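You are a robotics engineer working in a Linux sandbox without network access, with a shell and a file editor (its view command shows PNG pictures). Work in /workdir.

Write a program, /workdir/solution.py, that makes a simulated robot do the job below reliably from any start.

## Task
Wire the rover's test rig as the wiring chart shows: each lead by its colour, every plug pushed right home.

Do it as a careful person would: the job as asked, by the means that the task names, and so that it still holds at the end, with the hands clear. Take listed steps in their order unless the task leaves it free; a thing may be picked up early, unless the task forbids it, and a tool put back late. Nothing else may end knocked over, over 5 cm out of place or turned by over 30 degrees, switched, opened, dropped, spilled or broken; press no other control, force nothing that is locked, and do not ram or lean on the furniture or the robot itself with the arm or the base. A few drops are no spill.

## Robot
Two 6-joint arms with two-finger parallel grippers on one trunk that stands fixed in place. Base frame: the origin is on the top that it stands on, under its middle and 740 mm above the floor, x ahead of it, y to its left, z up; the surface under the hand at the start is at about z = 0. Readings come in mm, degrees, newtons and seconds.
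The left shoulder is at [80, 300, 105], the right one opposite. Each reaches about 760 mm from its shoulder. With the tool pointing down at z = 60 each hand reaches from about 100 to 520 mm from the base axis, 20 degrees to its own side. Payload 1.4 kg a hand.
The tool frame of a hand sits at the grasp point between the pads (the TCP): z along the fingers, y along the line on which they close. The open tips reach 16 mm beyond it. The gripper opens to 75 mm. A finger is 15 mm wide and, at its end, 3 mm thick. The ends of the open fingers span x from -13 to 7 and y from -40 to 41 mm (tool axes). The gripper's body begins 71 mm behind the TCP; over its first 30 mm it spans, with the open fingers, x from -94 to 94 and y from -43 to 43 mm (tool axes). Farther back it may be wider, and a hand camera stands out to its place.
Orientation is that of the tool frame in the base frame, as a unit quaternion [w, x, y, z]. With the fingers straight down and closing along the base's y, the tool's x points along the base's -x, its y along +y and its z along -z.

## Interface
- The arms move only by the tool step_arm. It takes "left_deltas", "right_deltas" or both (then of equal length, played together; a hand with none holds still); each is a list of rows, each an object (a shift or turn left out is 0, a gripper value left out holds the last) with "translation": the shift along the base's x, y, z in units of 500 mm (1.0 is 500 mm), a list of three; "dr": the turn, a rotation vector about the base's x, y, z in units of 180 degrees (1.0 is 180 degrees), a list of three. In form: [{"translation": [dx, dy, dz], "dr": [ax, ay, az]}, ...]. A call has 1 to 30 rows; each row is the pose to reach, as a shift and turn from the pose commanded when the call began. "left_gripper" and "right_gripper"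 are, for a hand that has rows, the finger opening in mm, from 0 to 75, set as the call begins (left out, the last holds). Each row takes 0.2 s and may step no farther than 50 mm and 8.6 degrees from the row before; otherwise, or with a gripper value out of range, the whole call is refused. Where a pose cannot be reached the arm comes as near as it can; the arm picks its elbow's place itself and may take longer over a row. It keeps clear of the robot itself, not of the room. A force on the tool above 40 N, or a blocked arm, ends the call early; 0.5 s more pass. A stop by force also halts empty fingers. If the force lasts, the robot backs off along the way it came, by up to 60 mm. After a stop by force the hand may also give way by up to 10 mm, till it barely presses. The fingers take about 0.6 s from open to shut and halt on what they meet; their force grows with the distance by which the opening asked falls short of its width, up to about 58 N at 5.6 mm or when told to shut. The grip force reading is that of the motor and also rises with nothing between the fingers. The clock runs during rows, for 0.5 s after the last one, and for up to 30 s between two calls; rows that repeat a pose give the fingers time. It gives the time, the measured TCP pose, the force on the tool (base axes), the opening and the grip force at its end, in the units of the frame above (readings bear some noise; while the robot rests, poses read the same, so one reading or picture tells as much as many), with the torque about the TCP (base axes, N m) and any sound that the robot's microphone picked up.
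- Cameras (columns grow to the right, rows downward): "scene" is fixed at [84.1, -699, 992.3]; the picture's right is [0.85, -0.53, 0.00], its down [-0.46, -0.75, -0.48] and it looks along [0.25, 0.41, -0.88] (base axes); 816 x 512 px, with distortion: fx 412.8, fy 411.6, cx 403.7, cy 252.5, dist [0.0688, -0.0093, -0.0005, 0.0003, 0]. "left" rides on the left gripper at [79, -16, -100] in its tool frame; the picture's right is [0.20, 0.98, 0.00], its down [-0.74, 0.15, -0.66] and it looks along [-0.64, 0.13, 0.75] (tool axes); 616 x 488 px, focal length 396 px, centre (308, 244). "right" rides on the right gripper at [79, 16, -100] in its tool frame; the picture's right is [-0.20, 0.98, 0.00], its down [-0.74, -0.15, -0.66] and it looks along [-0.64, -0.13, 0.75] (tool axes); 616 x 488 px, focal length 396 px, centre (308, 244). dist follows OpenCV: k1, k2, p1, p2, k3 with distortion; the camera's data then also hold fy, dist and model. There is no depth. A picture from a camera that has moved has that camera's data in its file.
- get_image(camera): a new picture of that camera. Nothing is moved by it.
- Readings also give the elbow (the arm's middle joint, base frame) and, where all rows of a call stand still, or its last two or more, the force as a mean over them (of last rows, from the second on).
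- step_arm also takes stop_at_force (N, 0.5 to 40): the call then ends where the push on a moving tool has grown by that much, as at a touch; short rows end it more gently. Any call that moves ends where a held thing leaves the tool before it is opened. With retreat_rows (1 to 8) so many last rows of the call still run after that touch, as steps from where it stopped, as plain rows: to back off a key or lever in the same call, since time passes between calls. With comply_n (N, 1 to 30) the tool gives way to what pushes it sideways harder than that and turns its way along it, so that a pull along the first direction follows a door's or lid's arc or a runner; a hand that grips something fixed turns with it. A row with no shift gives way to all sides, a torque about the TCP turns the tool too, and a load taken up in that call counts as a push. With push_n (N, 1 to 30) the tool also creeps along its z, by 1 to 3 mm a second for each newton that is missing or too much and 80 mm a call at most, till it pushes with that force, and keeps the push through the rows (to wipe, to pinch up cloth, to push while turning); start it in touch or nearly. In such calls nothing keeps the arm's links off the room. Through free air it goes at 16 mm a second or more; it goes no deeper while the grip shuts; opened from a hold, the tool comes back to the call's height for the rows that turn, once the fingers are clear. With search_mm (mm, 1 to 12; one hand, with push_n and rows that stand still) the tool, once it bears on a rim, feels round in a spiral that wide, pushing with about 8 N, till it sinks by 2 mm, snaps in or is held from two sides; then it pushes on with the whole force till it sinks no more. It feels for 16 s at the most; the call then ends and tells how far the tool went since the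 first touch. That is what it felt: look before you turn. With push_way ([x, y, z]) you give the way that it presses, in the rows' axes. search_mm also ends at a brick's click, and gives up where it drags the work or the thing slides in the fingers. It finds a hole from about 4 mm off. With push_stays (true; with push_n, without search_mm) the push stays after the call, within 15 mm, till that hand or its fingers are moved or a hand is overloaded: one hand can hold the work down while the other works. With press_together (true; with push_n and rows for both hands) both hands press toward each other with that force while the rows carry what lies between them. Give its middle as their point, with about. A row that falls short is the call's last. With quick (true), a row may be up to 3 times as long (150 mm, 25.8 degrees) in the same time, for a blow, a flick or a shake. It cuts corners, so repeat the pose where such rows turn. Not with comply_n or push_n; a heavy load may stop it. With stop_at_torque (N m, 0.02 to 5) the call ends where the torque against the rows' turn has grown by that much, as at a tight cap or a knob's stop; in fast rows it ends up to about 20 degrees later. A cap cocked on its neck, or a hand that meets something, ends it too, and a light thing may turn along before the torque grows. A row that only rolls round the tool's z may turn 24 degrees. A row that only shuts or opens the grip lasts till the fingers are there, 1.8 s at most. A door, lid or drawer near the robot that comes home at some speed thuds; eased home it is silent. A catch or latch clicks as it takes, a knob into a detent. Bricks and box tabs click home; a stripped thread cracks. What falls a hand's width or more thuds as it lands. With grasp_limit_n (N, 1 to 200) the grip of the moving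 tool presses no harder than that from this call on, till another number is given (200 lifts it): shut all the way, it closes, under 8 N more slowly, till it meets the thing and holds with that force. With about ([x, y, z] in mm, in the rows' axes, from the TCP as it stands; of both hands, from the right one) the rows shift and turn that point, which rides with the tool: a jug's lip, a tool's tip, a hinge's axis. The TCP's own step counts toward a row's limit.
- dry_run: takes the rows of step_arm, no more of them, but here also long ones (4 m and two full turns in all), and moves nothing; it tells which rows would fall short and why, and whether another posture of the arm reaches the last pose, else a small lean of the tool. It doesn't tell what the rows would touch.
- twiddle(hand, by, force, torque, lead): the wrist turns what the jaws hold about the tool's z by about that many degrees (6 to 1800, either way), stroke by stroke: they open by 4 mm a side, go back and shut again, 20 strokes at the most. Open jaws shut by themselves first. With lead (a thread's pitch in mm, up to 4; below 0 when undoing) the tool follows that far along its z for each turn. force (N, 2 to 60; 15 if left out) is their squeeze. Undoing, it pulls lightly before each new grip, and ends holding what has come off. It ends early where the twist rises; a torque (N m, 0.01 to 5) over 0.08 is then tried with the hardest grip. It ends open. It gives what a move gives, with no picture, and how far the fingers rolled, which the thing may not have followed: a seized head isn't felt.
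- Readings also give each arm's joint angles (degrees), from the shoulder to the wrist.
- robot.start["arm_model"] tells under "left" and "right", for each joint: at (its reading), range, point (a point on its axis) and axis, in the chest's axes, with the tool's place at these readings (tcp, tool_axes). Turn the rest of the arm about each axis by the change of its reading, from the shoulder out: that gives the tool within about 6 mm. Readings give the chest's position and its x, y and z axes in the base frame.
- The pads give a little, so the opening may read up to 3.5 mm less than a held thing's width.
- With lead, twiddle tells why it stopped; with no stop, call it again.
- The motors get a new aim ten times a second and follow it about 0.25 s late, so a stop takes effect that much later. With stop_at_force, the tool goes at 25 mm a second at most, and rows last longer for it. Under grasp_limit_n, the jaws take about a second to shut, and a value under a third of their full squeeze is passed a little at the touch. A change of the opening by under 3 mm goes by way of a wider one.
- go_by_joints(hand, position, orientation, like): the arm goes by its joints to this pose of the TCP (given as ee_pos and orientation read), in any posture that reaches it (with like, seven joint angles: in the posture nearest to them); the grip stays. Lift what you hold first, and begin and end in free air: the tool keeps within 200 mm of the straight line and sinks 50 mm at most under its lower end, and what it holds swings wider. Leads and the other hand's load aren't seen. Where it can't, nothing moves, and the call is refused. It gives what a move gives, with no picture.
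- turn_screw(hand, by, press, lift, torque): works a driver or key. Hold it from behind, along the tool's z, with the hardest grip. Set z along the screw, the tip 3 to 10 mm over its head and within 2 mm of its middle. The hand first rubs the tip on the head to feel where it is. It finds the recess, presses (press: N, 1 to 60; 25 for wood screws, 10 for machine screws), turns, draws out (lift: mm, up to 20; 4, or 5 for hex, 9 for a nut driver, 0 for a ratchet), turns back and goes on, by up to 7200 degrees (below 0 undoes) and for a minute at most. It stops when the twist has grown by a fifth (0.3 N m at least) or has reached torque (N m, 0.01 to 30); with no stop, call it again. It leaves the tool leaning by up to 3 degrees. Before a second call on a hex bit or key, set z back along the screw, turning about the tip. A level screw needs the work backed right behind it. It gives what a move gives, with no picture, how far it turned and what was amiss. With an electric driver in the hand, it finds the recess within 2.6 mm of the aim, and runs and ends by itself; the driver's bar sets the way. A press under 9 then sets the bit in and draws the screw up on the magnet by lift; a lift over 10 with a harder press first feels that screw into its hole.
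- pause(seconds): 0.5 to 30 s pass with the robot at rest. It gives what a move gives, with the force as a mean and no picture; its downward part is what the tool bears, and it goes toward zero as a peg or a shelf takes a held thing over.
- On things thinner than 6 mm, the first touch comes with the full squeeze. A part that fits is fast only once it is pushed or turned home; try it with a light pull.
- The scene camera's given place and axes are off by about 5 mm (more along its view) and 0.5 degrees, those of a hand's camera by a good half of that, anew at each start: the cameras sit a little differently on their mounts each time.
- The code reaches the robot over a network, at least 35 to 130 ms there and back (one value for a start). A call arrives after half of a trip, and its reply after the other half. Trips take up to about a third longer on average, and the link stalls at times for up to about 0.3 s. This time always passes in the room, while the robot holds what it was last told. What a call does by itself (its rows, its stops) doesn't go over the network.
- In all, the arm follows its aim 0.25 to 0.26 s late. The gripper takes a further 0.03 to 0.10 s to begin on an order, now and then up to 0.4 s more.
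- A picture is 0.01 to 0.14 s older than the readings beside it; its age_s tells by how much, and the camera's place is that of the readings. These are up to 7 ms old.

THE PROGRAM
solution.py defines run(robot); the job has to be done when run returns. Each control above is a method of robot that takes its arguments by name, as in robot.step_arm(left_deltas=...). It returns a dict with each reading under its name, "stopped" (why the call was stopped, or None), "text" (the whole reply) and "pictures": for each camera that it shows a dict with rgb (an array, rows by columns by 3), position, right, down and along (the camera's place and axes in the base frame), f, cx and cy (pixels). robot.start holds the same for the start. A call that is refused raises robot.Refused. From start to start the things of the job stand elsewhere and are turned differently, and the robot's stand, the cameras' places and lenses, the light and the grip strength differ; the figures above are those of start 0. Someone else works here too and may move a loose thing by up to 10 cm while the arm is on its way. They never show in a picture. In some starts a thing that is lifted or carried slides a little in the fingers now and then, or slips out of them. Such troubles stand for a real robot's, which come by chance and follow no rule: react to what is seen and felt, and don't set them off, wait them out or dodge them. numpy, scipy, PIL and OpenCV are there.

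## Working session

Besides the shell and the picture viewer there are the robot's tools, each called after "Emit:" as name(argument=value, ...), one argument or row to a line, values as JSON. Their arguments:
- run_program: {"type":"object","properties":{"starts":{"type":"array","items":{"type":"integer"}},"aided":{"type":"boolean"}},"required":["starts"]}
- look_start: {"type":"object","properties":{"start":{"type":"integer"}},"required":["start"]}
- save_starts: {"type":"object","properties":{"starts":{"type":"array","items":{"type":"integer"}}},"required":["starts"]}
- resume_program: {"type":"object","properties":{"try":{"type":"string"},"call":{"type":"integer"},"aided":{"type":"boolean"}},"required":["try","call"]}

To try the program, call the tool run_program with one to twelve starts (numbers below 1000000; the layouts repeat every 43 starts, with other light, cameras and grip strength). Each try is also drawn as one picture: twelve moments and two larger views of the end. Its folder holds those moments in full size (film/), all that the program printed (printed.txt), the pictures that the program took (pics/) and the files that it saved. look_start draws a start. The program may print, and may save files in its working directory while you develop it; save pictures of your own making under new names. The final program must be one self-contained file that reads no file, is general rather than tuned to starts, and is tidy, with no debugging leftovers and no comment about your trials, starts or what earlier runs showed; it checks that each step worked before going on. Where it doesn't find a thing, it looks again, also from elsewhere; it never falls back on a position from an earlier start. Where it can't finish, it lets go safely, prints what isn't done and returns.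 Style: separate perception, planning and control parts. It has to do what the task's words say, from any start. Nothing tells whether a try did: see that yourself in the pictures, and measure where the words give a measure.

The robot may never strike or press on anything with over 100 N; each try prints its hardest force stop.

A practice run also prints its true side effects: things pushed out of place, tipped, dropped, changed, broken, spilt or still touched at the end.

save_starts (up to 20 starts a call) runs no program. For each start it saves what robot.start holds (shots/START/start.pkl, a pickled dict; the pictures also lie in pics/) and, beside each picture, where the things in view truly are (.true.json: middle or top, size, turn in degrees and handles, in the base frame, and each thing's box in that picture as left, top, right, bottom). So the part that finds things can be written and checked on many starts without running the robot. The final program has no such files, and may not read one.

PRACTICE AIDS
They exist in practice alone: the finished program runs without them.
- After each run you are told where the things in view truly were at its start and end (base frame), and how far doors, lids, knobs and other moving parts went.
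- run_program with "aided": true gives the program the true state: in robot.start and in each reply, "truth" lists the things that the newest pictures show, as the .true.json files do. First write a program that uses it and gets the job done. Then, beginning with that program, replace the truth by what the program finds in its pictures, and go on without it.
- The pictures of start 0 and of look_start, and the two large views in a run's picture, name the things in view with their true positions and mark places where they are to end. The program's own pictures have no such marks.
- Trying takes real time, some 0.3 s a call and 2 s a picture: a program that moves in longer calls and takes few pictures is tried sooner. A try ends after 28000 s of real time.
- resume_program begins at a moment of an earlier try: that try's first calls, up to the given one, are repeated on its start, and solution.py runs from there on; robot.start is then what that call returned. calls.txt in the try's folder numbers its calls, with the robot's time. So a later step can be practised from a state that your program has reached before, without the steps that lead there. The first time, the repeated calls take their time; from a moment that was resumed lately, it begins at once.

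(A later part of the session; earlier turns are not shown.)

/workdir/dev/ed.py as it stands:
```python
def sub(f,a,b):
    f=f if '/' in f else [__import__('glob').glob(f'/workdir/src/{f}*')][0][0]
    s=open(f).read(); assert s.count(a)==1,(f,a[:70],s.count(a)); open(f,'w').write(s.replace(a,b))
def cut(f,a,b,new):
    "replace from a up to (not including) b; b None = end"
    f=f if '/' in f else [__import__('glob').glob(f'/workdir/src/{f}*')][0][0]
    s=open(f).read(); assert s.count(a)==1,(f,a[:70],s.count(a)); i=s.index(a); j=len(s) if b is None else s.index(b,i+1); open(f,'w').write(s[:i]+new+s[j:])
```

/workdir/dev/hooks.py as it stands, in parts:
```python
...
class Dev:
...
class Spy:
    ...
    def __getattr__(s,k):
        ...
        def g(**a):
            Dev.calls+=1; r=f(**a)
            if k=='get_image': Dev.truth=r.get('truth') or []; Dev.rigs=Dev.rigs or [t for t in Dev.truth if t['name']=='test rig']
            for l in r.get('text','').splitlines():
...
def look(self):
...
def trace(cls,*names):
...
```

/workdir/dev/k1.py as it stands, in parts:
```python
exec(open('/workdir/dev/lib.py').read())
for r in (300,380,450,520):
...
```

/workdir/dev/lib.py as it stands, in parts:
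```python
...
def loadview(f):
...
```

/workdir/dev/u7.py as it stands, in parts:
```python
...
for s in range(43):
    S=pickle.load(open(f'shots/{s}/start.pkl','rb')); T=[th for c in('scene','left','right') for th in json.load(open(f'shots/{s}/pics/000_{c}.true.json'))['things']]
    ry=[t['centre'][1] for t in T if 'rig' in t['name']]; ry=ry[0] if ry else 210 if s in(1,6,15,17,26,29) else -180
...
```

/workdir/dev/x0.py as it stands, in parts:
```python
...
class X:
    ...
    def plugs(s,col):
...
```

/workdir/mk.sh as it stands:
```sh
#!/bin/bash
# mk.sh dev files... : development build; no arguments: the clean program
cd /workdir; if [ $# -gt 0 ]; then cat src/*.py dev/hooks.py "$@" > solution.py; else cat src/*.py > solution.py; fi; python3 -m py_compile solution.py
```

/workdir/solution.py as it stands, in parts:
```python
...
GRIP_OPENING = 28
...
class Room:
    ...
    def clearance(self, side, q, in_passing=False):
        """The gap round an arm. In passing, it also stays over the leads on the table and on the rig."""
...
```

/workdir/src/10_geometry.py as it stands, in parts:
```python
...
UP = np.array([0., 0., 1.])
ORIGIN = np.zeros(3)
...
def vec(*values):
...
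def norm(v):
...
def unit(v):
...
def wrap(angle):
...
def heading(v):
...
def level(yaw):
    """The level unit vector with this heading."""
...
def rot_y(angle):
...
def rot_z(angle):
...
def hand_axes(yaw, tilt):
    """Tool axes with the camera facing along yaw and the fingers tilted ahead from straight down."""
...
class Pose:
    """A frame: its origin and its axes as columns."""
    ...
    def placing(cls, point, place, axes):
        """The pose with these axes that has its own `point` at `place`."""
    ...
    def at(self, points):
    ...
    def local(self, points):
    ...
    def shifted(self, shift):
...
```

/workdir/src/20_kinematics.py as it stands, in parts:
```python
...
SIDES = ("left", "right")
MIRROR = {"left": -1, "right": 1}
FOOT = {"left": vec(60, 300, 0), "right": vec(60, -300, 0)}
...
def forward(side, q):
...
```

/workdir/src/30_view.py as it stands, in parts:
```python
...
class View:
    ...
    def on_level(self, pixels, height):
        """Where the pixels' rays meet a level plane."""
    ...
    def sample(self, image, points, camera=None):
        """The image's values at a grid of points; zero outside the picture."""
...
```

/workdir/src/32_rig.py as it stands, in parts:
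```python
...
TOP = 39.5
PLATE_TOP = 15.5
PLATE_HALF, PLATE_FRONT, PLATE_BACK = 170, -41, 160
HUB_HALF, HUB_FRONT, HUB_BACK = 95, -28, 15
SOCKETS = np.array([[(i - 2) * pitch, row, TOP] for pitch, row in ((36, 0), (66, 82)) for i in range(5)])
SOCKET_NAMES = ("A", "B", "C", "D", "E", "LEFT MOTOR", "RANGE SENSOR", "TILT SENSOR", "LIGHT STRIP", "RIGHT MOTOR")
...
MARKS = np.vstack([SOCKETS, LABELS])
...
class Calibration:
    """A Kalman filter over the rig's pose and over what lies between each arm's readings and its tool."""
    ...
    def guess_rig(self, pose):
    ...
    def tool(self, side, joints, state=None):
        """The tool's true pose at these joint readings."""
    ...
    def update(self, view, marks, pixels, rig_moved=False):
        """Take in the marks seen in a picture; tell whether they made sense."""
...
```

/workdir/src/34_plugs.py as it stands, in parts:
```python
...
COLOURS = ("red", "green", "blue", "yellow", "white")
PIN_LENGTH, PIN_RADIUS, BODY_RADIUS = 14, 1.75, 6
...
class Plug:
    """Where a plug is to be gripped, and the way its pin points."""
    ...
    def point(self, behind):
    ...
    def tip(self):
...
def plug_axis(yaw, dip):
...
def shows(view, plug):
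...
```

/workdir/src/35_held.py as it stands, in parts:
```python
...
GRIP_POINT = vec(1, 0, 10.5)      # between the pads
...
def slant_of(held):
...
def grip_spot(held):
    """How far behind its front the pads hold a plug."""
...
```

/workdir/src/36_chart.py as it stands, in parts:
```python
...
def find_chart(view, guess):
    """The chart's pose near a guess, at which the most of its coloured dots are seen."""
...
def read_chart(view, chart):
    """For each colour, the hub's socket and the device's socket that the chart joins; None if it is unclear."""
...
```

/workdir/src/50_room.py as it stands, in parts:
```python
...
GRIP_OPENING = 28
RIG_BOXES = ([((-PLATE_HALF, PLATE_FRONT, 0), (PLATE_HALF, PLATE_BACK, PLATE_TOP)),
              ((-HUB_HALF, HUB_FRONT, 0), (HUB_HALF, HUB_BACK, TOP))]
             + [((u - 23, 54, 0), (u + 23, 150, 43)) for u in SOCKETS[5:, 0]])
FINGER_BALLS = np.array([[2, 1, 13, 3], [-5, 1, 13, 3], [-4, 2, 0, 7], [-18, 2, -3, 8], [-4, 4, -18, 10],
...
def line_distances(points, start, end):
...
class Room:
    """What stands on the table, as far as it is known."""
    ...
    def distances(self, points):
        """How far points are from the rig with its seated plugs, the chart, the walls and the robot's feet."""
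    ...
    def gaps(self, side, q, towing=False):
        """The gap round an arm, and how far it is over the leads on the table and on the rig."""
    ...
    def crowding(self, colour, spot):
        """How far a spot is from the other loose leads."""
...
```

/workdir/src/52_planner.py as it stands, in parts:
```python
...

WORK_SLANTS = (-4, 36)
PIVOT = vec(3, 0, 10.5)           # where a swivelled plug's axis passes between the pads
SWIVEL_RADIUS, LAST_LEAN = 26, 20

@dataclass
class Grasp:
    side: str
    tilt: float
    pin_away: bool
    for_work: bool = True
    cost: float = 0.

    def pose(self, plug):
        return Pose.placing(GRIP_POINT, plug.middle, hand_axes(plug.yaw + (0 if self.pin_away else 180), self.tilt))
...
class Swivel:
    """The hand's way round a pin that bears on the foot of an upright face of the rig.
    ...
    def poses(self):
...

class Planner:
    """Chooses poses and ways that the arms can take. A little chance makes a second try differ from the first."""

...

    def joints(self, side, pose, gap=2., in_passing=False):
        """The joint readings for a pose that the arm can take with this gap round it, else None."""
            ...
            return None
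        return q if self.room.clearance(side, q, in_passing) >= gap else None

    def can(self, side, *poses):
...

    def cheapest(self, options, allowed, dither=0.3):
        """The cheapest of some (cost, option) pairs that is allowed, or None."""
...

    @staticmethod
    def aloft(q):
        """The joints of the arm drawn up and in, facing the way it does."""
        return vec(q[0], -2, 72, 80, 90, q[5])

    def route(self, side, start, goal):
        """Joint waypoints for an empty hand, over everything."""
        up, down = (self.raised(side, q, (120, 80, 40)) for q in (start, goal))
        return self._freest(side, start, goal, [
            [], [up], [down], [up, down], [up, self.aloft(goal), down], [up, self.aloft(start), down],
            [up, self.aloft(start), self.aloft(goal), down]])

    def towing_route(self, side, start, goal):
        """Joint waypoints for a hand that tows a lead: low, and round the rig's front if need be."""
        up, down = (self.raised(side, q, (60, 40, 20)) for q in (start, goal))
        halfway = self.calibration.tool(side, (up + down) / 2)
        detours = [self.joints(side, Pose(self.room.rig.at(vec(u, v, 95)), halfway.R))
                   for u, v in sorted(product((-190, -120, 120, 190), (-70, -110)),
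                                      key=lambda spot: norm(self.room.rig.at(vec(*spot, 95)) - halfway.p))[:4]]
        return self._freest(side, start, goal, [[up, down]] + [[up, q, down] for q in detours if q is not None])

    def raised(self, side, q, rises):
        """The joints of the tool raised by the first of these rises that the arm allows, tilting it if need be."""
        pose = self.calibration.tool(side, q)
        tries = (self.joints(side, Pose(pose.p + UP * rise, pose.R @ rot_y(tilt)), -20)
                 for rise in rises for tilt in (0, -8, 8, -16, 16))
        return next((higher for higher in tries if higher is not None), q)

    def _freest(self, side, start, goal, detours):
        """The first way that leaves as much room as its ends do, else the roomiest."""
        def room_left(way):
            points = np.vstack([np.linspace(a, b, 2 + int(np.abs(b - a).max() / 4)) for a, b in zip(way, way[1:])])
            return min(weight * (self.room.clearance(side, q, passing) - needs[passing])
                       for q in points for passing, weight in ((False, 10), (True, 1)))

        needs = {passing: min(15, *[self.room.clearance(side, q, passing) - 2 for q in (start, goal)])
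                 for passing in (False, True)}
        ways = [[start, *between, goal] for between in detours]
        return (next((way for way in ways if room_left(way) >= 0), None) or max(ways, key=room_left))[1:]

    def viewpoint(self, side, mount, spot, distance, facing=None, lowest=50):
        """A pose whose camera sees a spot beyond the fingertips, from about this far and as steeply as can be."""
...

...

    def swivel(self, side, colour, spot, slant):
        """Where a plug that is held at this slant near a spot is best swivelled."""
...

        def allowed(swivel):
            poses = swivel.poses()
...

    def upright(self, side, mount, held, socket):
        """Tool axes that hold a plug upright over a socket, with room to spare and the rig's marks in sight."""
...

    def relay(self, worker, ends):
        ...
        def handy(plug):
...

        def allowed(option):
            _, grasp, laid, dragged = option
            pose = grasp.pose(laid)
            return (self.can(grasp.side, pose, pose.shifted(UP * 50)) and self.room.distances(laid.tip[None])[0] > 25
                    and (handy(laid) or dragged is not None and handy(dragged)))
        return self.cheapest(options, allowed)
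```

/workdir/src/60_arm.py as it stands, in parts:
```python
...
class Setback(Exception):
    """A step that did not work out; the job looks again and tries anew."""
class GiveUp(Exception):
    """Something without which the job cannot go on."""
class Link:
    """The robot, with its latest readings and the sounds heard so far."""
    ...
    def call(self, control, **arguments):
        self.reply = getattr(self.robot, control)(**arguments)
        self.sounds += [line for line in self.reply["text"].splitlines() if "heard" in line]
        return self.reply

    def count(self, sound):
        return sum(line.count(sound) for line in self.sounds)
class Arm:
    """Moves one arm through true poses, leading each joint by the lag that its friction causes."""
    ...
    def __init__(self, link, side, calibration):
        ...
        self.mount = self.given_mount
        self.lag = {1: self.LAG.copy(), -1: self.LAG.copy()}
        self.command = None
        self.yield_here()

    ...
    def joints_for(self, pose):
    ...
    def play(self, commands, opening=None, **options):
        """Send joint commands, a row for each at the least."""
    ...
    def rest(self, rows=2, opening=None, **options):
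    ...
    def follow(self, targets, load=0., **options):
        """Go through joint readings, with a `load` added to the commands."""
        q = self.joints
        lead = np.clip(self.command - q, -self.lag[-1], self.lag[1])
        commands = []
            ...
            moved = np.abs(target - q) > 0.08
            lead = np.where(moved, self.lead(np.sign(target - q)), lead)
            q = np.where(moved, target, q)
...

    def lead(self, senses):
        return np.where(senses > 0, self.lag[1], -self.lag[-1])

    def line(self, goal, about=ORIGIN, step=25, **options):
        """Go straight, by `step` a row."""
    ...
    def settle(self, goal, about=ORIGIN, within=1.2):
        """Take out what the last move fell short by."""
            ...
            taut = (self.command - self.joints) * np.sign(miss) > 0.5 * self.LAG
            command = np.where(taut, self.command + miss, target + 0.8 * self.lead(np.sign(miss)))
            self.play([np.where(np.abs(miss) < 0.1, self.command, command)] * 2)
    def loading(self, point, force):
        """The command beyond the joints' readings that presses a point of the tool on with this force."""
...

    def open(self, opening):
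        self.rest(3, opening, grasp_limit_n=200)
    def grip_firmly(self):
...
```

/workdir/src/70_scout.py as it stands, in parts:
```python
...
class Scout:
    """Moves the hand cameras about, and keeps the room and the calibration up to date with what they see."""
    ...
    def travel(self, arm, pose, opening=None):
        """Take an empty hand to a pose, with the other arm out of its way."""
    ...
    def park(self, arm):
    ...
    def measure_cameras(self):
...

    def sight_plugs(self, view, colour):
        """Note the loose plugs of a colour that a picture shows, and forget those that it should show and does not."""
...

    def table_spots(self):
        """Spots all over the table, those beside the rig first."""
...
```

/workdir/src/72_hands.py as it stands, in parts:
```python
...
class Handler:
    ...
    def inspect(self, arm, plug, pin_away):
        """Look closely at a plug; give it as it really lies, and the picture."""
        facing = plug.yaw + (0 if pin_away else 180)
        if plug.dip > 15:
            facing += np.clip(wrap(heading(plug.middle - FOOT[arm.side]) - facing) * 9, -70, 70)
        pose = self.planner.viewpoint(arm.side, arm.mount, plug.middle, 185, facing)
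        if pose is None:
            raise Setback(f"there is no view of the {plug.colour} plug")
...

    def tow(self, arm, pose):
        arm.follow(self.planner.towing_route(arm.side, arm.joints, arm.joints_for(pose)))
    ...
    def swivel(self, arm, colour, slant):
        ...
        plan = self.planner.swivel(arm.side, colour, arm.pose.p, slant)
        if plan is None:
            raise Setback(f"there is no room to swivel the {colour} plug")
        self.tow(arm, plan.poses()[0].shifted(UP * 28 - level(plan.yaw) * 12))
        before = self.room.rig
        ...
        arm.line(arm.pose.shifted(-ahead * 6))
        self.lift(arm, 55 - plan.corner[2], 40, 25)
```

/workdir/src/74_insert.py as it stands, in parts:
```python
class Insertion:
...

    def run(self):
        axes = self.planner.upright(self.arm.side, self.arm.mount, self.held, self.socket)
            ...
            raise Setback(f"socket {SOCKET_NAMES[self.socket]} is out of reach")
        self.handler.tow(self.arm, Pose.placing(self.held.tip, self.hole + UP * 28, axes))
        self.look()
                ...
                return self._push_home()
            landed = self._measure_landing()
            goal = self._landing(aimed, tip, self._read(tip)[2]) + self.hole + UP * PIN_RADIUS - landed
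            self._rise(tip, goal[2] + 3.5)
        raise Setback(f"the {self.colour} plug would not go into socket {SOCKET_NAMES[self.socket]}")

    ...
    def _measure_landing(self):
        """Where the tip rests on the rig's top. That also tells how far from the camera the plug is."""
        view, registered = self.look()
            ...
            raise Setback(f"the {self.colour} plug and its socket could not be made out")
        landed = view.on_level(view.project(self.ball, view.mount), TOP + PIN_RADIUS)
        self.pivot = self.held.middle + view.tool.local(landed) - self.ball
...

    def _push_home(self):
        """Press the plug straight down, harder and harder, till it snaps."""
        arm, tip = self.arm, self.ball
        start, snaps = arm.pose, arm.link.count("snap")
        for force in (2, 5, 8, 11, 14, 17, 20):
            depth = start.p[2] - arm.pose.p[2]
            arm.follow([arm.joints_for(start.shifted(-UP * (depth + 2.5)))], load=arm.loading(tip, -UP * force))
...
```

```bash
cd /workdir && python3 - <<'E'
exec(open('dev/ed.py').read())
sub('52','''WORK_SLANTS = (-4, 36)
''','''WORK_SLANTS = (-4, 42)
TETHER, TAUT = 190, 235           # how far from its socket a lead's free end lies, and how far it can be taken
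''')
sub('52','''class Planner:
''','''@dataclass
class Layout:
    """How a lead is laid out: the socket that is filled first, and where the other end is to lie."""
    socket: int
    free_end: Plug


class Planner:
''')
sub('52','''        return q if self.room.clearance(side, q, in_passing) >= gap else None''',
'''        room, headroom = self.room.gaps(side, q)
        return q if room >= gap and (headroom >= 0 or not in_passing) else None''')
cut('52','    def route(self, side, start, goal):','    def viewpoint(','''    @staticmethod
    def hoisted(q):
        """The joints of the arm held so high that a lead hangs clear of everything."""
        return vec(q[0], -4, 52, 50, 90, 0)

    def route(self, side, start, goal, towed=None):
        """Joint waypoints up from the start, across, and down to the goal; low for a hand that tows a lead."""
        detours = [] if towed else [[]]
        for height in (60, 90, 120, 150) if towed else (70, 120, 170, 210):
            up, down = (self.raised(side, q, height) for q in (start, goal))
            detours += [[up, down], [up, (up + down) / 2 + vec(0, 12, -16, 4, 0, 0), down]]
        if not towed:
            detours += [[up, *map(self.aloft, ends), down] for ends in ([goal], [start], [start, goal])]
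        best, least = None, np.inf
        for detour in detours:
            risk = self._risk(side, [start, *detour, goal], towed)
            if risk < 0.9 * least - 30:
                best, least = detour, risk
            if least < 30:
                break
        return [*best, goal]

    def _risk(self, side, way, towed):
        """How much room a way lacks, summed over its length."""
        points = np.vstack([np.linspace(a, b, 3 + int(np.abs(b - a).max() / 3)) for a, b in zip(way, way[1:])])
        spots = np.array([forward(side, q).p for q in points])
        gap, headroom = np.array([self.room.gaps(side, q, towed is not None) for q in points]).T
        lack = 30 * np.maximum(-gap, 0) + 2 * np.maximum(8 - gap, 0) + np.maximum(-headroom, 0)
        anchor = self.room.anchor(towed)
        if anchor is not None:
            lack += np.maximum(np.linalg.norm(spots - self.room.rig.at(SOCKETS[anchor] + 10 * UP), axis=1) - TAUT, 0)
        steps = np.linalg.norm(np.diff(spots, axis=0), axis=1) + np.abs(np.diff(points, axis=0)).max(axis=1)
        return (lack[1:] + lack[:-1]) @ steps / 2

    def raised(self, side, q, height):
        """The joints of the tool raised to a height, or as near it as the arm allows, tilting it if need be."""
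        pose = self.calibration.tool(side, q)
        tries = (self.joints(side, Pose(pose.p + UP * rise, pose.R @ rot_y(tilt)), gap)
                 for gap in (0, -20) for rise in np.arange(height - pose.p[2], 0, -25) for tilt in (0, -8, 8, -16, 16))
        return next((higher for higher in tries if higher is not None), q)

    def hanging(self, side, spot):
        """The joints at which a held lead hangs just over a spot, or None."""
        place = vec(spot[0], spot[1], 335)
        tries = (self.joints(side, Pose(place, hand_axes(heading(spot - FOOT[side]), tilt)), 10)
                 for tilt in (50, 62, 38, 75, 25))
        return next((q for q in tries if q is not None), None)

''')
cut('52','    def swivel(self, side, colour, spot, slant):','        def allowed(swivel):','''    def swivel(self, side, slant, spot, socket):
        """Where a plug that is held at this slant is best swivelled: near a spot, and not far from a socket."""
        rig = self.room.rig
        faces = [(vec(u, HUB_FRONT, PLATE_TOP + 3), 90) for u in range(-72, 73, 18)]
        for way in (-1, 1):
            faces += [(vec(way * u, PLATE_FRONT, 0), 90) for u in (120, 135, 150)]
            faces += [(vec(way * u, BOX_FRONT, PLATE_TOP + 3), 90) for u in (128, 140)]
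            faces += [(vec(way * PLATE_HALF, v, 0), 90 + 90 * way) for v in (-20, 10)]
        options = []
        for (corner, facing), turn, tilt in product(faces, (0, -15, 15, -28, 28), (38, 32, 26)):
            swivel = Swivel(rig.at(corner), heading(rig.R[:, 0]) + facing + turn, slant, tilt)
            stretch = max(0, norm(corner - SOCKETS[socket]) - 110)
            cost = norm(swivel.corner - spot) / 120 + stretch / 25 + (turn / 16) ** 2 + (38 - tilt) / 8
            options.append((cost, swivel))

''')
sub('52','''    def upright(''','''    def layout(self, side, colour, sockets):
        """The layout that leaves a lead's second plug easy to pick up, or None."""
        rig, room = self.room.rig, self.room
        seated = rig.at(SOCKETS[list(room.seated)] * vec(1, 1, 0))
        options = []
        for socket, yaw in product(sockets, range(0, 360, 10)):
            anchor = rig.at(SOCKETS[socket] * vec(1, 1, 0))
            end = Plug(colour, anchor + level(yaw) * TETHER + UP * BODY_RADIUS, level(yaw))
            gap = room.distances(end.point([-40, 0, 50])).min()
            crossed = (line_distances(seated, anchor, end.middle) < 30).sum()
            if gap > 10:
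                cost = max(0, 60 - gap) / 15 + max(0, 50 - room.crowding(colour, end.middle)) / 15 + crossed
                options.append((cost, Layout(socket, end)))

        def allowed(layout):
            end = layout.free_end
            if self.hanging(side, end.point(-70)) is None or not self._graspable(side, end):
                return False
            swivel = self.swivel(side, -60, end.middle, layout.socket)
            back = unit((end.middle - swivel.corner) * vec(1, 1, 0)) if swivel else ORIGIN
            return swivel is not None and (norm(end.middle - swivel.corner) < TAUT or self._graspable(
                side, Plug(colour, swivel.corner * vec(1, 1, 0) + back * TAUT + UP * BODY_RADIUS, back)))
        return self.cheapest(options, allowed, 0.6)

    def _graspable(self, side, plug):
        """Whether a plug can be taken for work, also if it comes to lie a little otherwise."""
        return all(self.grasp(side, Plug(plug.colour, plug.middle + plug.axis * shift, level(plug.yaw + turn)), True)
                   for shift, turn in ((-20, -18), (-20, 18), (25, -18), (25, 18)))

    def upright(''')
sub('50','RIG_BOXES = (','BOX_FRONT = 54\nRIG_BOXES = ('); sub('50','(u - 23, 54, 0)','(u - 23, BOX_FRONT, 0)')
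sub('52','''        def allowed(option):
            _, grasp, laid, dragged = option
            pose = grasp.pose(laid)
            return (self.can(grasp.side, pose, pose.shifted(UP * 50)) and self.room.distances(laid.tip[None])[0] > 25
                    and (handy(laid) or dragged is not None and handy(dragged)))
        return self.cheapest(options, allowed)''','''        def possible(option):
            _, grasp, laid, _ = option
            pose = grasp.pose(laid)
            return self.can(grasp.side, pose, pose.shifted(UP * 50)) and self.room.distances(laid.tip[None])[0] > 25

        def helpful(option):
            return possible(option) and any(plug is not None and handy(plug) for plug in option[2:])

        halfway = [(norm(option[2].middle - FOOT[worker]) / 100 + cost / 3, option) for cost, option in options]
        return self.cheapest(options, helpful) or self.cheapest(halfway, possible, 2)''')
# arm
sub('60','''        self.reply = getattr(self.robot, control)(**arguments)
''','''        try:
            self.reply = getattr(self.robot, control)(**arguments)
        except self.robot.Refused as refusal:
            raise Setback(f"a call was refused: {refusal}") from refusal
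''')
sub('60','''        self.lag = {1: self.LAG.copy(), -1: self.LAG.copy()}
''','')
sub('60','np.clip(self.command - q, -self.lag[-1], self.lag[1])','np.clip(self.command - q, -self.LAG, self.LAG)')
sub('60','self.lead(np.sign(target - q)), lead)','self.LAG * np.sign(target - q), lead)')
sub('60','''    def lead(self, senses):
        return np.where(senses > 0, self.lag[1], -self.lag[-1])

''','')
sub('60','0.8 * self.lead(np.sign(miss))','0.8 * self.LAG * np.sign(miss)')
# scout
sub('70','''    def sight_plugs(''','''    def read_chart(self):
        """Look at the chart till two pictures tell the same wiring."""
        arm, readings = self.worker, []
        for (back, height, tilt), aside in product(((280, 215, 55), (250, 250, 48), (320, 190, 62), (230, 200, 50)),
                                                   (0, -50, 50)):
            chart = self.room.chart or self.room.likely_chart
            place = chart.p + chart.R[:, 0] * aside - np.cross(UP, chart.R[:, 0]) * back + UP * height
            pose = Pose(place, hand_axes(heading(chart.at(CHART_DOTS[7]) - place) - 8 * MIRROR[arm.side], tilt))
            if self.planner.joints(arm.side, pose, 10) is None:
                continue
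            self.travel(arm, pose, 75)
            view = self.look(arm)
            chart = find_chart(view, self.room.likely_chart)
            wiring = read_chart(view, chart)
            if wiring is not None:
                self.room.chart = chart
                if wiring in readings:
                    return wiring
                readings.append(wiring)
        if not readings:
            raise GiveUp("the chart could not be read")
        return readings[0]

    def sight_plugs(''')
sub('70','''    def table_spots(self):''','''    def tether_spots(self, socket, likely):
        """Spots where the free end of a seated lead may lie, the likeliest first."""
        anchor = self.room.rig.at(SOCKETS[socket] * vec(1, 1, 0))
        spots = [anchor + level(yaw) * TETHER + UP * 15 for yaw in range(0, 360, 15)]
        return sorted(spots, key=lambda spot: norm(spot - likely))[:11]

    def table_spots(self):''')
# hands
cut('72','        facing = plug.yaw + (0 if pin_away else 180)','        if pose is None:','''        facing = plug.yaw + (0 if pin_away else 180)
        facing += 65 if wrap(heading(plug.middle - FOOT[arm.side]) - facing) > 0 else -65
        pose = self.planner.viewpoint(arm.side, arm.mount, plug.middle, 185, facing)
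''')
cut('72','    def tow(self, arm, pose):','        if plan is None:','''    def tow(self, arm, colour, pose):
        arm.follow(self.planner.route(arm.side, arm.joints, arm.joints_for(pose), colour))
        self.check_grip(arm, colour)

    @staticmethod
    def check_grip(arm, colour):
        if not arm.holds_plug:
            raise Setback(f"the {colour} plug slipped out of the fingers")

    def lift(self, arm, height):
        arm.follow([self.planner.raised(arm.side, arm.joints, height)])

    def let_go(self, arm):
        """Open the fingers and draw the hand back."""
        arm.open(GRIP_OPENING)
        pose = arm.pose
        arm.line(pose.shifted(UP * 12 - pose.R[:, 2] * 15), step=12)
        self.lift(arm, pose.p[2] + 70)

    def relay(self, arm, plug, grasp, laid):
        """Lay a plug somewhere else, towing its lead."""
        plug, grasp = self.pick(arm, plug, grasp)
        goal = grasp.pose(Plug(laid.colour, laid.middle + UP * (plug.middle[2] - plug.lowest - BODY_RADIUS),
                               plug_axis(laid.yaw, plug.dip)))
        self.tow(arm, laid.colour, goal.shifted(UP * 20))
        arm.line(goal.shifted(UP * 2), GRIP_POINT, 6)
        self.let_go(arm)

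    def lay_out(self, arm, layout):
        """Hoist the held lead and let its other end down where it is to lie; the next tow lays it down."""
        end = layout.free_end
        over = self.planner.hanging(arm.side, end.point(-70))
        start = self.planner.raised(arm.side, arm.joints, 170)
        arm.follow([start, self.planner.hoisted(start)])
        arm.follow([self.planner.hoisted(over), over])
        arm.rest(6)
        self.check_grip(arm, end.colour)

    def put_down(self, arm, layout):
        """Leave the held plug on the table, where the layout has the free end."""
        end = layout.free_end
        grasp = self.planner.grasp(arm.side, end, True)
        if grasp is not None:
            self.tow(arm, end.colour, grasp.pose(end).shifted(UP * 26))
        self.let_go(arm)

    def unplug(self, arm, colour, socket):
        """Pull a seated plug out, and keep it in the hand."""
        axis = rot_y(15) @ UP
        held = Plug(colour, GRIP_POINT, axis)
        del self.room.seated[socket]
        axes = self.planner.upright(arm.side, arm.mount, held, socket)
        self.room.seated[socket] = colour
        if axes is None:
            raise Setback(f"socket {SOCKET_NAMES[socket]} is out of reach")

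        def grip_pose(rise):
            return Pose.placing(held.point(0), self.room.rig.at(SOCKETS[socket]) + UP * rise, axes)

        self.scout.travel(arm, grip_pose(45), GRIP_OPENING)
        self.scout.look(arm)
        arm.line(grip_pose(0), GRIP_POINT, 8)
        arm.settle(grip_pose(0), GRIP_POINT)
        arm.grip_firmly()
        self.check_grip(arm, colour)
        if not arm.press(GRIP_POINT, UP, "pop"):
            self.let_go(arm)
            raise Setback(f"the {colour} plug would not come out")
        del self.room.seated[socket]
        arm.line(grip_pose(25), GRIP_POINT, 6)

    def swivel(self, arm, slant, layout):
        """Turn the held plug toward the camera: its pin bears on the rig while the hand circles round it."""
        colour = layout.free_end.colour
        plan = self.planner.swivel(arm.side, slant, layout.free_end.middle, layout.socket)
''')
sub('72','self.tow(arm, plan.poses()[0]','self.tow(arm, colour, plan.poses()[0]')
sub('72','self.lift(arm, 55 - plan.corner[2], 40, 25)','self.lift(arm, 85)\n        self.check_grip(arm, colour)')
sub('60','''    def open(self, opening):''','''    def press(self, point, way, sound):
        """Push a point of the tool along a way, harder and harder; tell whether the sound came."""
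        start, heard = self.pose, self.link.count(sound)
        for force in (2, 5, 8, 11, 14, 17, 20):
            gone = (self.pose.p - start.p) @ way
            self.follow([self.joints_for(start.shifted(way * (gone + 2.5)))], load=self.loading(point, way * force))
            if self.link.count(sound) > heard:
                break
        self.play([self.joints] * 2)
        return self.link.count(sound) > heard

    def open(self, opening):''')
cut('74','    def _push_home(self):',None,'''    def _push_home(self):
        if not self.arm.press(self.ball, -UP, "snap"):
            raise Setback(f"the {self.colour} plug did not snap home")


''')
sub('74','self.handler.tow(self.arm, Pose','self.handler.tow(self.arm, self.colour, Pose')
sub('74','''            landed = self._measure_landing()
''','''            landed = self._measure_landing()
            if landed is None:
                return self._push_home()
''')
sub('74','''"""Where the tip rests on the rig's top. That also tells how far from the camera the plug is."""''',
 '''"""Where the tip rests on the rig's top, which also tells the plug's distance; None if it is in the hole."""''')
sub('74','''        landed = view.on_level(''','''        sunk = self.hole - view.tool.at(self.ball)
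        if sunk[2] > 5 and norm(sunk[:2]) < 4:
            return None
        landed = view.on_level(''')
sub('74','''    def run(self):''','''    def plug_sits_well(self):
        """Whether the camera makes the held plug out, at a slant and a depth in the fingers that will do."""
        self.look()
        return (self.held.score > 0.5 and WORK_SLANTS[0] < slant_of(self.held) < WORK_SLANTS[1]
                and 5 < grip_spot(self.held) < 26)

    def run(self):''')
E
cat > src/80_job.py <<'E'
# ======================================================================================
# The job
# ======================================================================================

class Job:
    """Wires one lead after another. After a setback it frees the hands, looks again and goes on."""

    STEPS = 60

    def __init__(self, robot):
        self.link = Link(robot)
        calibration = Calibration()
        calibration.guess_rig(Pose(vec(270, 0, 0), rot_z(-90)))
        self.arms = {side: Arm(self.link, side, calibration) for side in SIDES}
        self.room = Room(calibration)
        self.planner = Planner(self.room)
        self.scout = Scout(self.arms, self.room, self.planner)
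        self.handler = Handler(self.scout)
        self.wiring, self.layouts = None, {}
        self.in_hand = None
        self.misses = dict.fromkeys(COLOURS, 0)

    @property
    def worker(self):
        return self.scout.worker

    def unfinished(self):
        """The leads that are not wired yet, in the order of work: one that is begun, then from the middle out."""
        def rank(colour):
            return (self.misses[colour] // 6, self.room.anchor(colour) is None,
                    np.abs(SOCKETS[list(self.wiring[colour]), 0]).max())
        return sorted((colour for colour, sockets in self.wiring.items()
                       if any(self.room.seated.get(socket) != colour for socket in sockets)), key=rank)

    def run(self):
        self.survey()
        for _ in range(self.STEPS):
            if not self.unfinished():
                return
            colour = self.unfinished()[0]
            try:
                if self.room.anchor(colour) is None:
                    self.first_end(colour)
                else:
                    self.second_end(colour)
            except Setback as setback:
                print(f"Trying again: {setback}.")
                self.misses[colour] += 1
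                self.free_hands()
                self.room.plugs[colour] = []
        raise GiveUp("there were too many setbacks")

    def survey(self):
        self.scout.measure_cameras()
        self.scout.find_rig()
        self.scout.calibrate()
        self.wiring = self.scout.read_chart()
        self.scout.calibrate_helper()
        self.scout.search(COLOURS, self.scout.table_spots())

    def first_end(self, colour):
        """Seat one end of a loose lead, or bring the lead within the worker's reach."""
        self.scout.search([colour], self.scout.table_spots())
        ends = self.room.plugs[colour]
        if not ends:
            raise Setback(f"the {colour} lead was not found")
        choices = [(grasp, end) for end in ends for grasp in [self.planner.grasp(self.worker.side, end, True)] if grasp]
        if not choices:
            return self.relay(colour, ends)
        grasp, end = min(choices, key=lambda choice: choice[0].cost + self.planner.chance.random()
                         + max(0, 30 - self.room.crowding(colour, choice[1].middle)) / 10)
        layout = self.plan_layout(colour)
        slant = self.take(end, grasp)
        self.handler.lay_out(self.worker, layout)
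        self.seat(colour, layout.socket, slant)

    def second_end(self, colour):
        """Seat the free end of a lead; if it cannot be taken, lay the lead out anew."""
        anchor, layout = self.room.anchor(colour), self.layouts[colour]
        self.scout.search([colour], self.scout.tether_spots(anchor, layout.free_end.middle), 240)
        ends = self.room.plugs[colour]
        grasp = self.planner.grasp(self.worker.side, ends[0], True) if ends else None
        if grasp is None or self.misses[colour] % 4 == 3:
            return self.lay_out_anew(colour, anchor)
        slant = self.take(ends[0], grasp)
        self.seat(colour, next(socket for socket in self.wiring[colour] if socket != anchor), slant)

    def relay(self, colour, ends):
        plan = self.planner.relay(self.worker.side, ends)
        if plan is None:
            raise Setback(f"neither arm reaches the {colour} lead")
        end, grasp, laid, dragged = plan
        self.handler.relay(self.arms[grasp.side], end, grasp, laid)
        self.room.plugs[colour] = [laid] + ([dragged] if dragged else [other for other in ends if other is not end])

    def lay_out_anew(self, colour, anchor):
        self.misses[colour] += 1
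        layout = self.plan_layout(colour)
        self.handler.unplug(self.worker, colour, anchor)
        self.in_hand, self.room.plugs[colour] = colour, []
        self.handler.lay_out(self.worker, layout)
        self.seat(colour, layout.socket, None)

    def plan_layout(self, colour):
        layout = self.planner.layout(self.worker.side, colour, self.wiring[colour])
        if layout is None:
            raise Setback(f"there is no room to lay the {colour} lead out")
        self.layouts[colour] = layout
        return layout

    def take(self, plug, grasp):
        """Pick a plug up for work; give its slant in the hand."""
        plug, grasp = self.handler.pick(self.worker, plug, grasp)
        self.in_hand, self.room.plugs[plug.colour] = plug.colour, []
        return grasp.slant(plug)

    def seat(self, colour, socket, slant):
        """Swivel the held plug, unless its slant is None, then push it home and let go."""
        for _ in range(3):
            if slant is not None:
                self.handler.swivel(self.worker, slant, self.layouts[colour])
            insertion = Insertion(self.handler, self.worker, colour, socket)
            if insertion.plug_sits_well():
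                break
            slant = slant_of(insertion.held) if insertion.held.score > 0.55 else -45
            if slant > WORK_SLANTS[0]:
                raise Setback(f"the {colour} plug sits badly in the fingers")
        else:
            raise Setback(f"the {colour} plug would not swivel")
        insertion.run()
        self.room.seated[socket], self.in_hand = colour, None
        self.handler.let_go(self.worker)

    def free_hands(self):
        """Put down what a hand still holds, and raise the open hands."""
        colour, self.in_hand = self.in_hand, None
        for arm in self.arms.values():
            try:
                if colour is not None and arm is self.worker and arm.holds_plug:
                    arm.grip_firmly()
                    self.handler.lift(arm, 100)
                    self.handler.put_down(arm, self.layouts[colour])
            except Setback:
                pass
            try:
                if arm.opening < GRIP_OPENING - 4 or arm.pose.p[2] < 60:
                    self.handler.let_go(arm)
            except Setback:
                pass

    def finish(self):
        self.free_hands()
        for arm in self.arms.values():
            try:
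                self.scout.park(arm)
            except Setback:
                pass


def run(robot):
    job = Job(robot)
    try:
        job.run()
        print("Every lead is wired as the chart shows.")
    except (GiveUp, Setback) as reason:
        left = COLOURS if job.wiring is None else job.unfinished()
        print(f"Not done, since {reason}. Still to be wired: {', '.join(left)}.")
    job.finish()
E
cat > dev/tr.py <<'E'
def after(cls,name,fn):
    f=getattr(cls,name)
    def g(self,*a,**k):
        r=f(self,*a,**k); fn(self,r,*a); return r
    setattr(cls,name,g)
import builtins
_log=open('log.txt','w') if False else None
def say(*a):
    global _log
    _log=_log or open('log.txt','w'); builtins.print(f'[{Dev.calls}]',*a,file=_log,flush=True)
def print(*a): say('**',*a); builtins.print(f'[{Dev.calls}]',*a)
def hs(h): return 'slant %.1f s %.1f mid %s sc %.2f'%(slant_of(h),grip_spot(h),h.middle,h.score)
def rl(p): return Dev.room.rig.local(p).round(0)
_short=short
def short(x):
    if isinstance(x,Layout): return f'L({SOCKET_NAMES[x.socket]} end {rl(x.free_end.middle)[:2]})'
    if isinstance(x,Plug): return f'{x.colour}{x.middle.round(0)} rig{rl(x.middle)[:2]} y{x.yaw:.0f} d{x.dip:.0f} s{x.score:.2f}'
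    return _short(x) if not isinstance(x,(tuple,list)) else '['+' '.join(short(y) for y in x[:6])+']'
_sw=Handler.swivel
def _swivel(self,arm,slant,layout):
    f=Planner.swivel
    def g(s,*a):
        r=f(s,*a); say('  swivel',short(r)); return r
    Planner.swivel=g
    try: _sw(self,arm,slant,layout)
    finally: Planner.swivel=f
Handler.swivel=_swivel
after(Insertion,'_aim',lambda s,r,tip,goal,w: setattr(s,'note','aim %s h %.1f'%((s._landing(r,tip,goal[2])-goal)[:2],s._read(tip)[2]-goal[2])))
after(Insertion,'_lower',lambda s,r,tip,floor: say('    ',s.note,'lower',r,'%.1f'%(s._read(tip)[2]-floor)) if r else setattr(s,'note',s.note+' lag %.1f'%(s.arm.command-s.arm.joints)[1]))
after(Insertion,'_measure_landing',lambda s,r: say('    ',s.note,'landed',r if r is None else s.scout.room.rig.local(r)[:2]-SOCKETS[s.socket][:2],hs(s.held),len(s.views)))
after(Insertion,'_push_home',lambda s,r: say('    HOME',s.colour,SOCKET_NAMES[s.socket],'depth %.1f'%(TOP-s.arm.pose.at(s.held.tip)[2]),'t',s.arm.link.reply['time']))
after(Insertion,'plug_sits_well',lambda s,r: say('   sits',r,hs(s.held)))
after(Scout,'register',lambda s,r,v: None if r or (v.sample(v.clear,s.room.rig.at(MARKS[None]))>.9).sum()<5 else say('   (not registered)'))
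after(Scout,'read_chart',lambda s,r: say('chart',s.room.chart.p,'%.0f'%heading(s.room.chart.R[:,0]),r))
after(Scout,'calibrate',lambda s,r: say('rig',s.room.rig.p,'%.0f'%heading(s.room.rig.R[:,0]),s.worker.side))
after(Scout,'search',lambda s,r,cols,*a: say('search',*[short(s.room.plugs[c]) for c in cols]))
trace(Handler,'pick','relay','lay_out','unplug','put_down')
_init=Job.__init__
def _job(self,robot):
    _init(self,Spy(robot)); Dev.room=self.room; Dev.job=self
Job.__init__=_job
E
cat > dev/p1.py <<'E'
exec(open('/workdir/dev/lib.py').read())
WIRING=dict(green=(3,6),white=(2,8),yellow=(0,7),red=(1,5),blue=(4,9))
for s in map(int,sys.argv[1:]):
    T=[t for c in('scene','left','right') for t in json.load(open(f'shots/{s}/pics/000_{c}.true.json'))['things']]; N={t['name']:t for t in T}
    if 'test rig' not in N: continue
    cal=Calibration(); r=N['test rig']; cal.guess_rig(Pose(vec(*r['centre'][:2],0)+rot_z(r['yaw'])@[0,-60,0],rot_z(r['yaw']))); room=Room(cal); P=Planner(room); W='right' if r['centre'][1]<0 else 'left'
    room.chart=room.likely_chart; out=[]; mount=loadview('runs/038_start12/views/0085.pkl').mount
    for c,ss in WIRING.items():
        t=time.time(); L=P.layout(W,c,ss); t=time.time()-t
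        if L is None: out.append(c+' None'); room.seated.update({k:c for k in ss}); continue
        ups=[P.upright(W,mount,Plug(c,GRIP_POINT,rot_y(a)@UP),L.socket) is not None for a in (0,15,30)]
        room.seated[L.socket]=c; g=P.grasp(W,L.free_end,True); sw=g and P.swivel(W,g.slant(L.free_end),L.free_end.middle,L.socket); o=[k for k in ss if k!=L.socket][0]
        ups+=[P.upright(W,mount,Plug(c,GRIP_POINT,rot_y(a)@UP),o) is not None for a in (0,15,30)]; room.seated[o]=c
        I=lambda p:','.join('%d'%x for x in cal.rig.local(p)[:2].round())
        out.append(f"{c[0]}{L.socket} ({I(L.free_end.middle)}) t{g and g.tilt} sw{sw and (I(sw.corner),round(wrap(sw.yaw-r['yaw'])),sw.last_tilt)} {'' if all(ups) else ''.join('01'[u] for u in ups)} {t:.0f}s".replace("'",''))
    print(s,' | '.join(out))
E
./mk.sh dev/tr.py && python3 dev/p1.py 12 0 21 34 37 9 28 22
```

```text
12 g3 (-96,-137) t33 sw(-36,-28, 90, 38)  0s | w2 (-46,-184) t33 sw(-54,-28, 90, 38)  0s | y0 (-262,13) t33 sw(-150,-41, 90, 38)  0s | r5 (-286,-30) t26 sw(-150,-41, 90, 38)  0s | b9 (321,102) t33 sw(170,10, 165, 38)  0s
0 g3 (-84,-148) t33 sw(-36,-28, 90, 38)  0s | w8 (256,85) t26 sw(150,-41, 90, 38)  0s | y0 (-134,-180) t33 sw(-150,-41, 90, 38)  0s | r1 (-128,-166) t33 sw(-135,-41, 90, 38)  0s | b9 (298,-10) t33 sw(150,-41, 90, 38)  0s
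21 g3 (-76,-154) t33 sw(-54,-28, 90, 38)  0s | w2 (-52,-183) t33 sw(-72,-28, 90, 38)  0s | y0 (-92,-189) t33 sw(-135,-41, 105, 38)  0s | r1 (-56,-189) t33 sw(-120,-41, 105, 38)  0s | b9 (264,-55) t33 sw(170,10, 165, 26)  0s
34 g3 (-29,-179) t33 sw(-36,-28, 90, 38)  0s | w2 (-33,-187) t33 sw(-54,-28, 90, 38)  0s | y0 (-262,0) t33 sw(-120,-41, 105, 26)  0s | r5 (-254,-64) t33 sw(-120,-41, 105, 26)  0s | b9 (297,177) t26 sw(170,10, 165, 32)  0s
37 g3 (-98,-134) t33 sw(-72,-28, 90, 38)  0s | w2 (-134,-134) t33 sw(-72,-28, 90, 38)  0s | y0 (-152,-172) t33 sw(-135,-41, 90, 38)  0s | r1 (-116,-172) t33 sw(-135,-41, 90, 38)  0s | b4 (181,-156) t33 sw(135,-41, 90, 38)  0s
9 g3 (-86,-146) t33 sw(-36,-28, 90, 38)  0s | w2 (-122,-146) t33 sw(-72,-28, 90, 38)  0s | y0 (-218,-122) t33 sw(-150,-41, 90, 38)  0s | r1 (-131,-165) t33 sw(-135,-41, 90, 38)  0s | b9 (311,147) t26 sw(170,10, -180, 38)  0s
28 g6 (-256,79) t26 sw(-150,-41, 90, 38)  0s | w2 (98,-163) t33 sw(135,-41, 90, 38)  0s | y0 (-192,-148) t33 sw(-150,-41, 90, 38)  0s | r5 (-322,79) t33 sw(-150,-41, 90, 38)  0s | b9 (298,-10) t26 sw(150,-41, 90, 38)  0s
22 g3 (-78,-152) t33 sw(-36,-28, 90, 38)  0s | w2 (-139,-130) t33 sw(-72,-28, 90, 38)  0s | y0 (-211,-130) t33 sw(-150,-41, 90, 38)  0s | r5 (-271,-48) t26 sw(-135,-41, 90, 38)  0s | b9 (322,92) t33 sw(170,10, 165, 38)  0s
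```

Emit:
run_program(
  starts=[12],
  aided=true,
)

```text
start 12: the program ran to its end; ended at 2773 s after 1689 calls; force stops 0; side effects: rig white lead is still touched; picture: runs/040_start12/film.png
truly, at the start (base frame, mm): yellow patch lead middle [338.0, 108.0, 3.0]; yellow jack plug middle [184.0, 108.0, 6.0], turned -90.0 degrees; yellow jack plug middle [490.0, 112.0, 6.0], turned -88.0 degrees; red patch lead middle [331.0, -541.0, 3.0]; red jack plug middle [186.0, -589.0, 6.0], turned -72.0 degrees; red jack plug middle [477.0, -494.0, 6.0], turned -72.0 degrees; white patch lead middle [457.0, 88.0, 3.0]; white jack plug middle [314.0, 36.0, 6.0], turned -70.0 degrees; white jack plug middle [601.0, 142.0, 6.0], turned -70.0 degrees; green patch lead middle [478.0, -595.0, 3.0]; green jack plug middle [328.0, -564.0, 6.0], turned -96.0 degrees; green jack plug middle [625.0, -636.0, 6.0], turned -106.0 degrees; blue patch lead middle [301.0, 290.0, 3.0]; blue jack plug middle [151.0, 260.0, 6.0], turned -78.0 degrees; blue jack plug middle [451.0, 322.0, 6.0], turned -78.0 degrees; test rig middle [339.0, -196.0, 22.0], turned -96.0 degrees
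truly, at the end (base frame, mm): yellow patch lead middle [290.0, -164.0, 115.0]; yellow jack plug middle [344.0, -182.0, 51.0], turned -125.0 degrees; yellow jack plug middle [270.0, -102.0, 52.0], turned 129.0 degrees; red patch lead middle [310.0, -127.0, 95.0]; red jack plug middle [267.0, -138.0, 55.0], turned 74.0 degrees; red jack plug middle [358.0, -51.0, 51.0], turned -83.0 degrees; white patch lead middle [42.0, -191.0, 31.0]; white jack plug middle [73.0, -135.0, 6.0], turned -89.0 degrees; white jack plug middle [24.0, -155.0, 6.0], turned -24.0 degrees; green patch lead middle [287.0, -134.0, 65.0]; green jack plug middle [351.0, -117.0, 51.0], turned 143.0 degrees; green jack plug middle [259.0, -209.0, 51.0], turned -161.0 degrees; blue patch lead middle [294.0, -240.0, 86.0]; blue jack plug middle [255.0, -245.0, 51.0], turned 2.0 degrees; test rig middle [322.0, -180.0, 22.0], turned -96.0 degrees; wiring chart middle [598.0, -229.0, 133.0], turned -88.0 degrees
 white plug slipped out of the fingers.
[795] Trying again: the yellow plug did not snap home.
[881] Trying again: the yellow plug did not snap home.
[1342] Trying again: socket C is out of reach.
[1356] Trying again: neither arm reaches the white lead.
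[1364] Trying again: neither arm reaches the white lead.
[1372] Trying again: neither arm reaches the white lead.
[1380] Trying again: neither arm reaches the white lead.
[1388] Trying again: neither arm reaches the white lead.
[1398] Trying again: the white plug is not where it was seen.
[1406] Trying again: neither arm reaches the white lead.
[1417] Trying again: neither arm reaches the white lead.
[1427] Trying again: neither arm reaches the white lead.
[1436] Trying again: the white plug lies out of reach.
[1444] Trying again: neither arm reaches the white lead.
[1452] Trying again: neither arm reaches the white lead.
[1460] Trying again: neither arm reaches the white lead.
[1468] Trying again: neither arm reaches the white lead.
[1479] Trying again: neither arm reaches the white lead.
[1486] Trying again: neither arm reaches the white lead.
[1494] Trying again: neither arm reaches the white lead.
[1502] Trying again: neither arm reaches the white lead.
[1510] Trying again: neither arm reaches the white lead.
[1521] Trying again: neither arm reaches the white lead.
[1528] Trying again: neither arm reaches the white lead.
[1536] Trying again: neither arm reaches the white lead.
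[1544] Trying again: neither arm reaches the white lead.
[1552] Trying again: neither arm reaches the white lead.
[1560] Trying again: neither arm reaches the white lead.
[1568] Trying again: neither arm reaches the white lead.
[1576] Trying again: neither arm reaches the white lead.
[1584] Trying again: neither arm reaches the white lead.
[1592] Trying again: neither arm reaches the white lead.
[1600] Trying again: neither arm reaches the white lead.
[1608] Trying again: neither arm reaches the white lead.
[1619] Trying again: neither arm reaches the white lead.
[1626] Trying again: neither arm reaches the white lead.
[1634] Trying again: neither arm reaches the white lead.
[1642] Trying again: neither arm reaches the white lead.
[1650] Trying again: neither arm reaches the white lead.
[1661] Trying again: neither arm reaches the white lead.
[1681] Trying again: the white plug lies out of reach.
[1688] Trying again: neither arm reaches the white lead.
[1688] Not done, since there were too many setbacks. Still to be wired: white.
```

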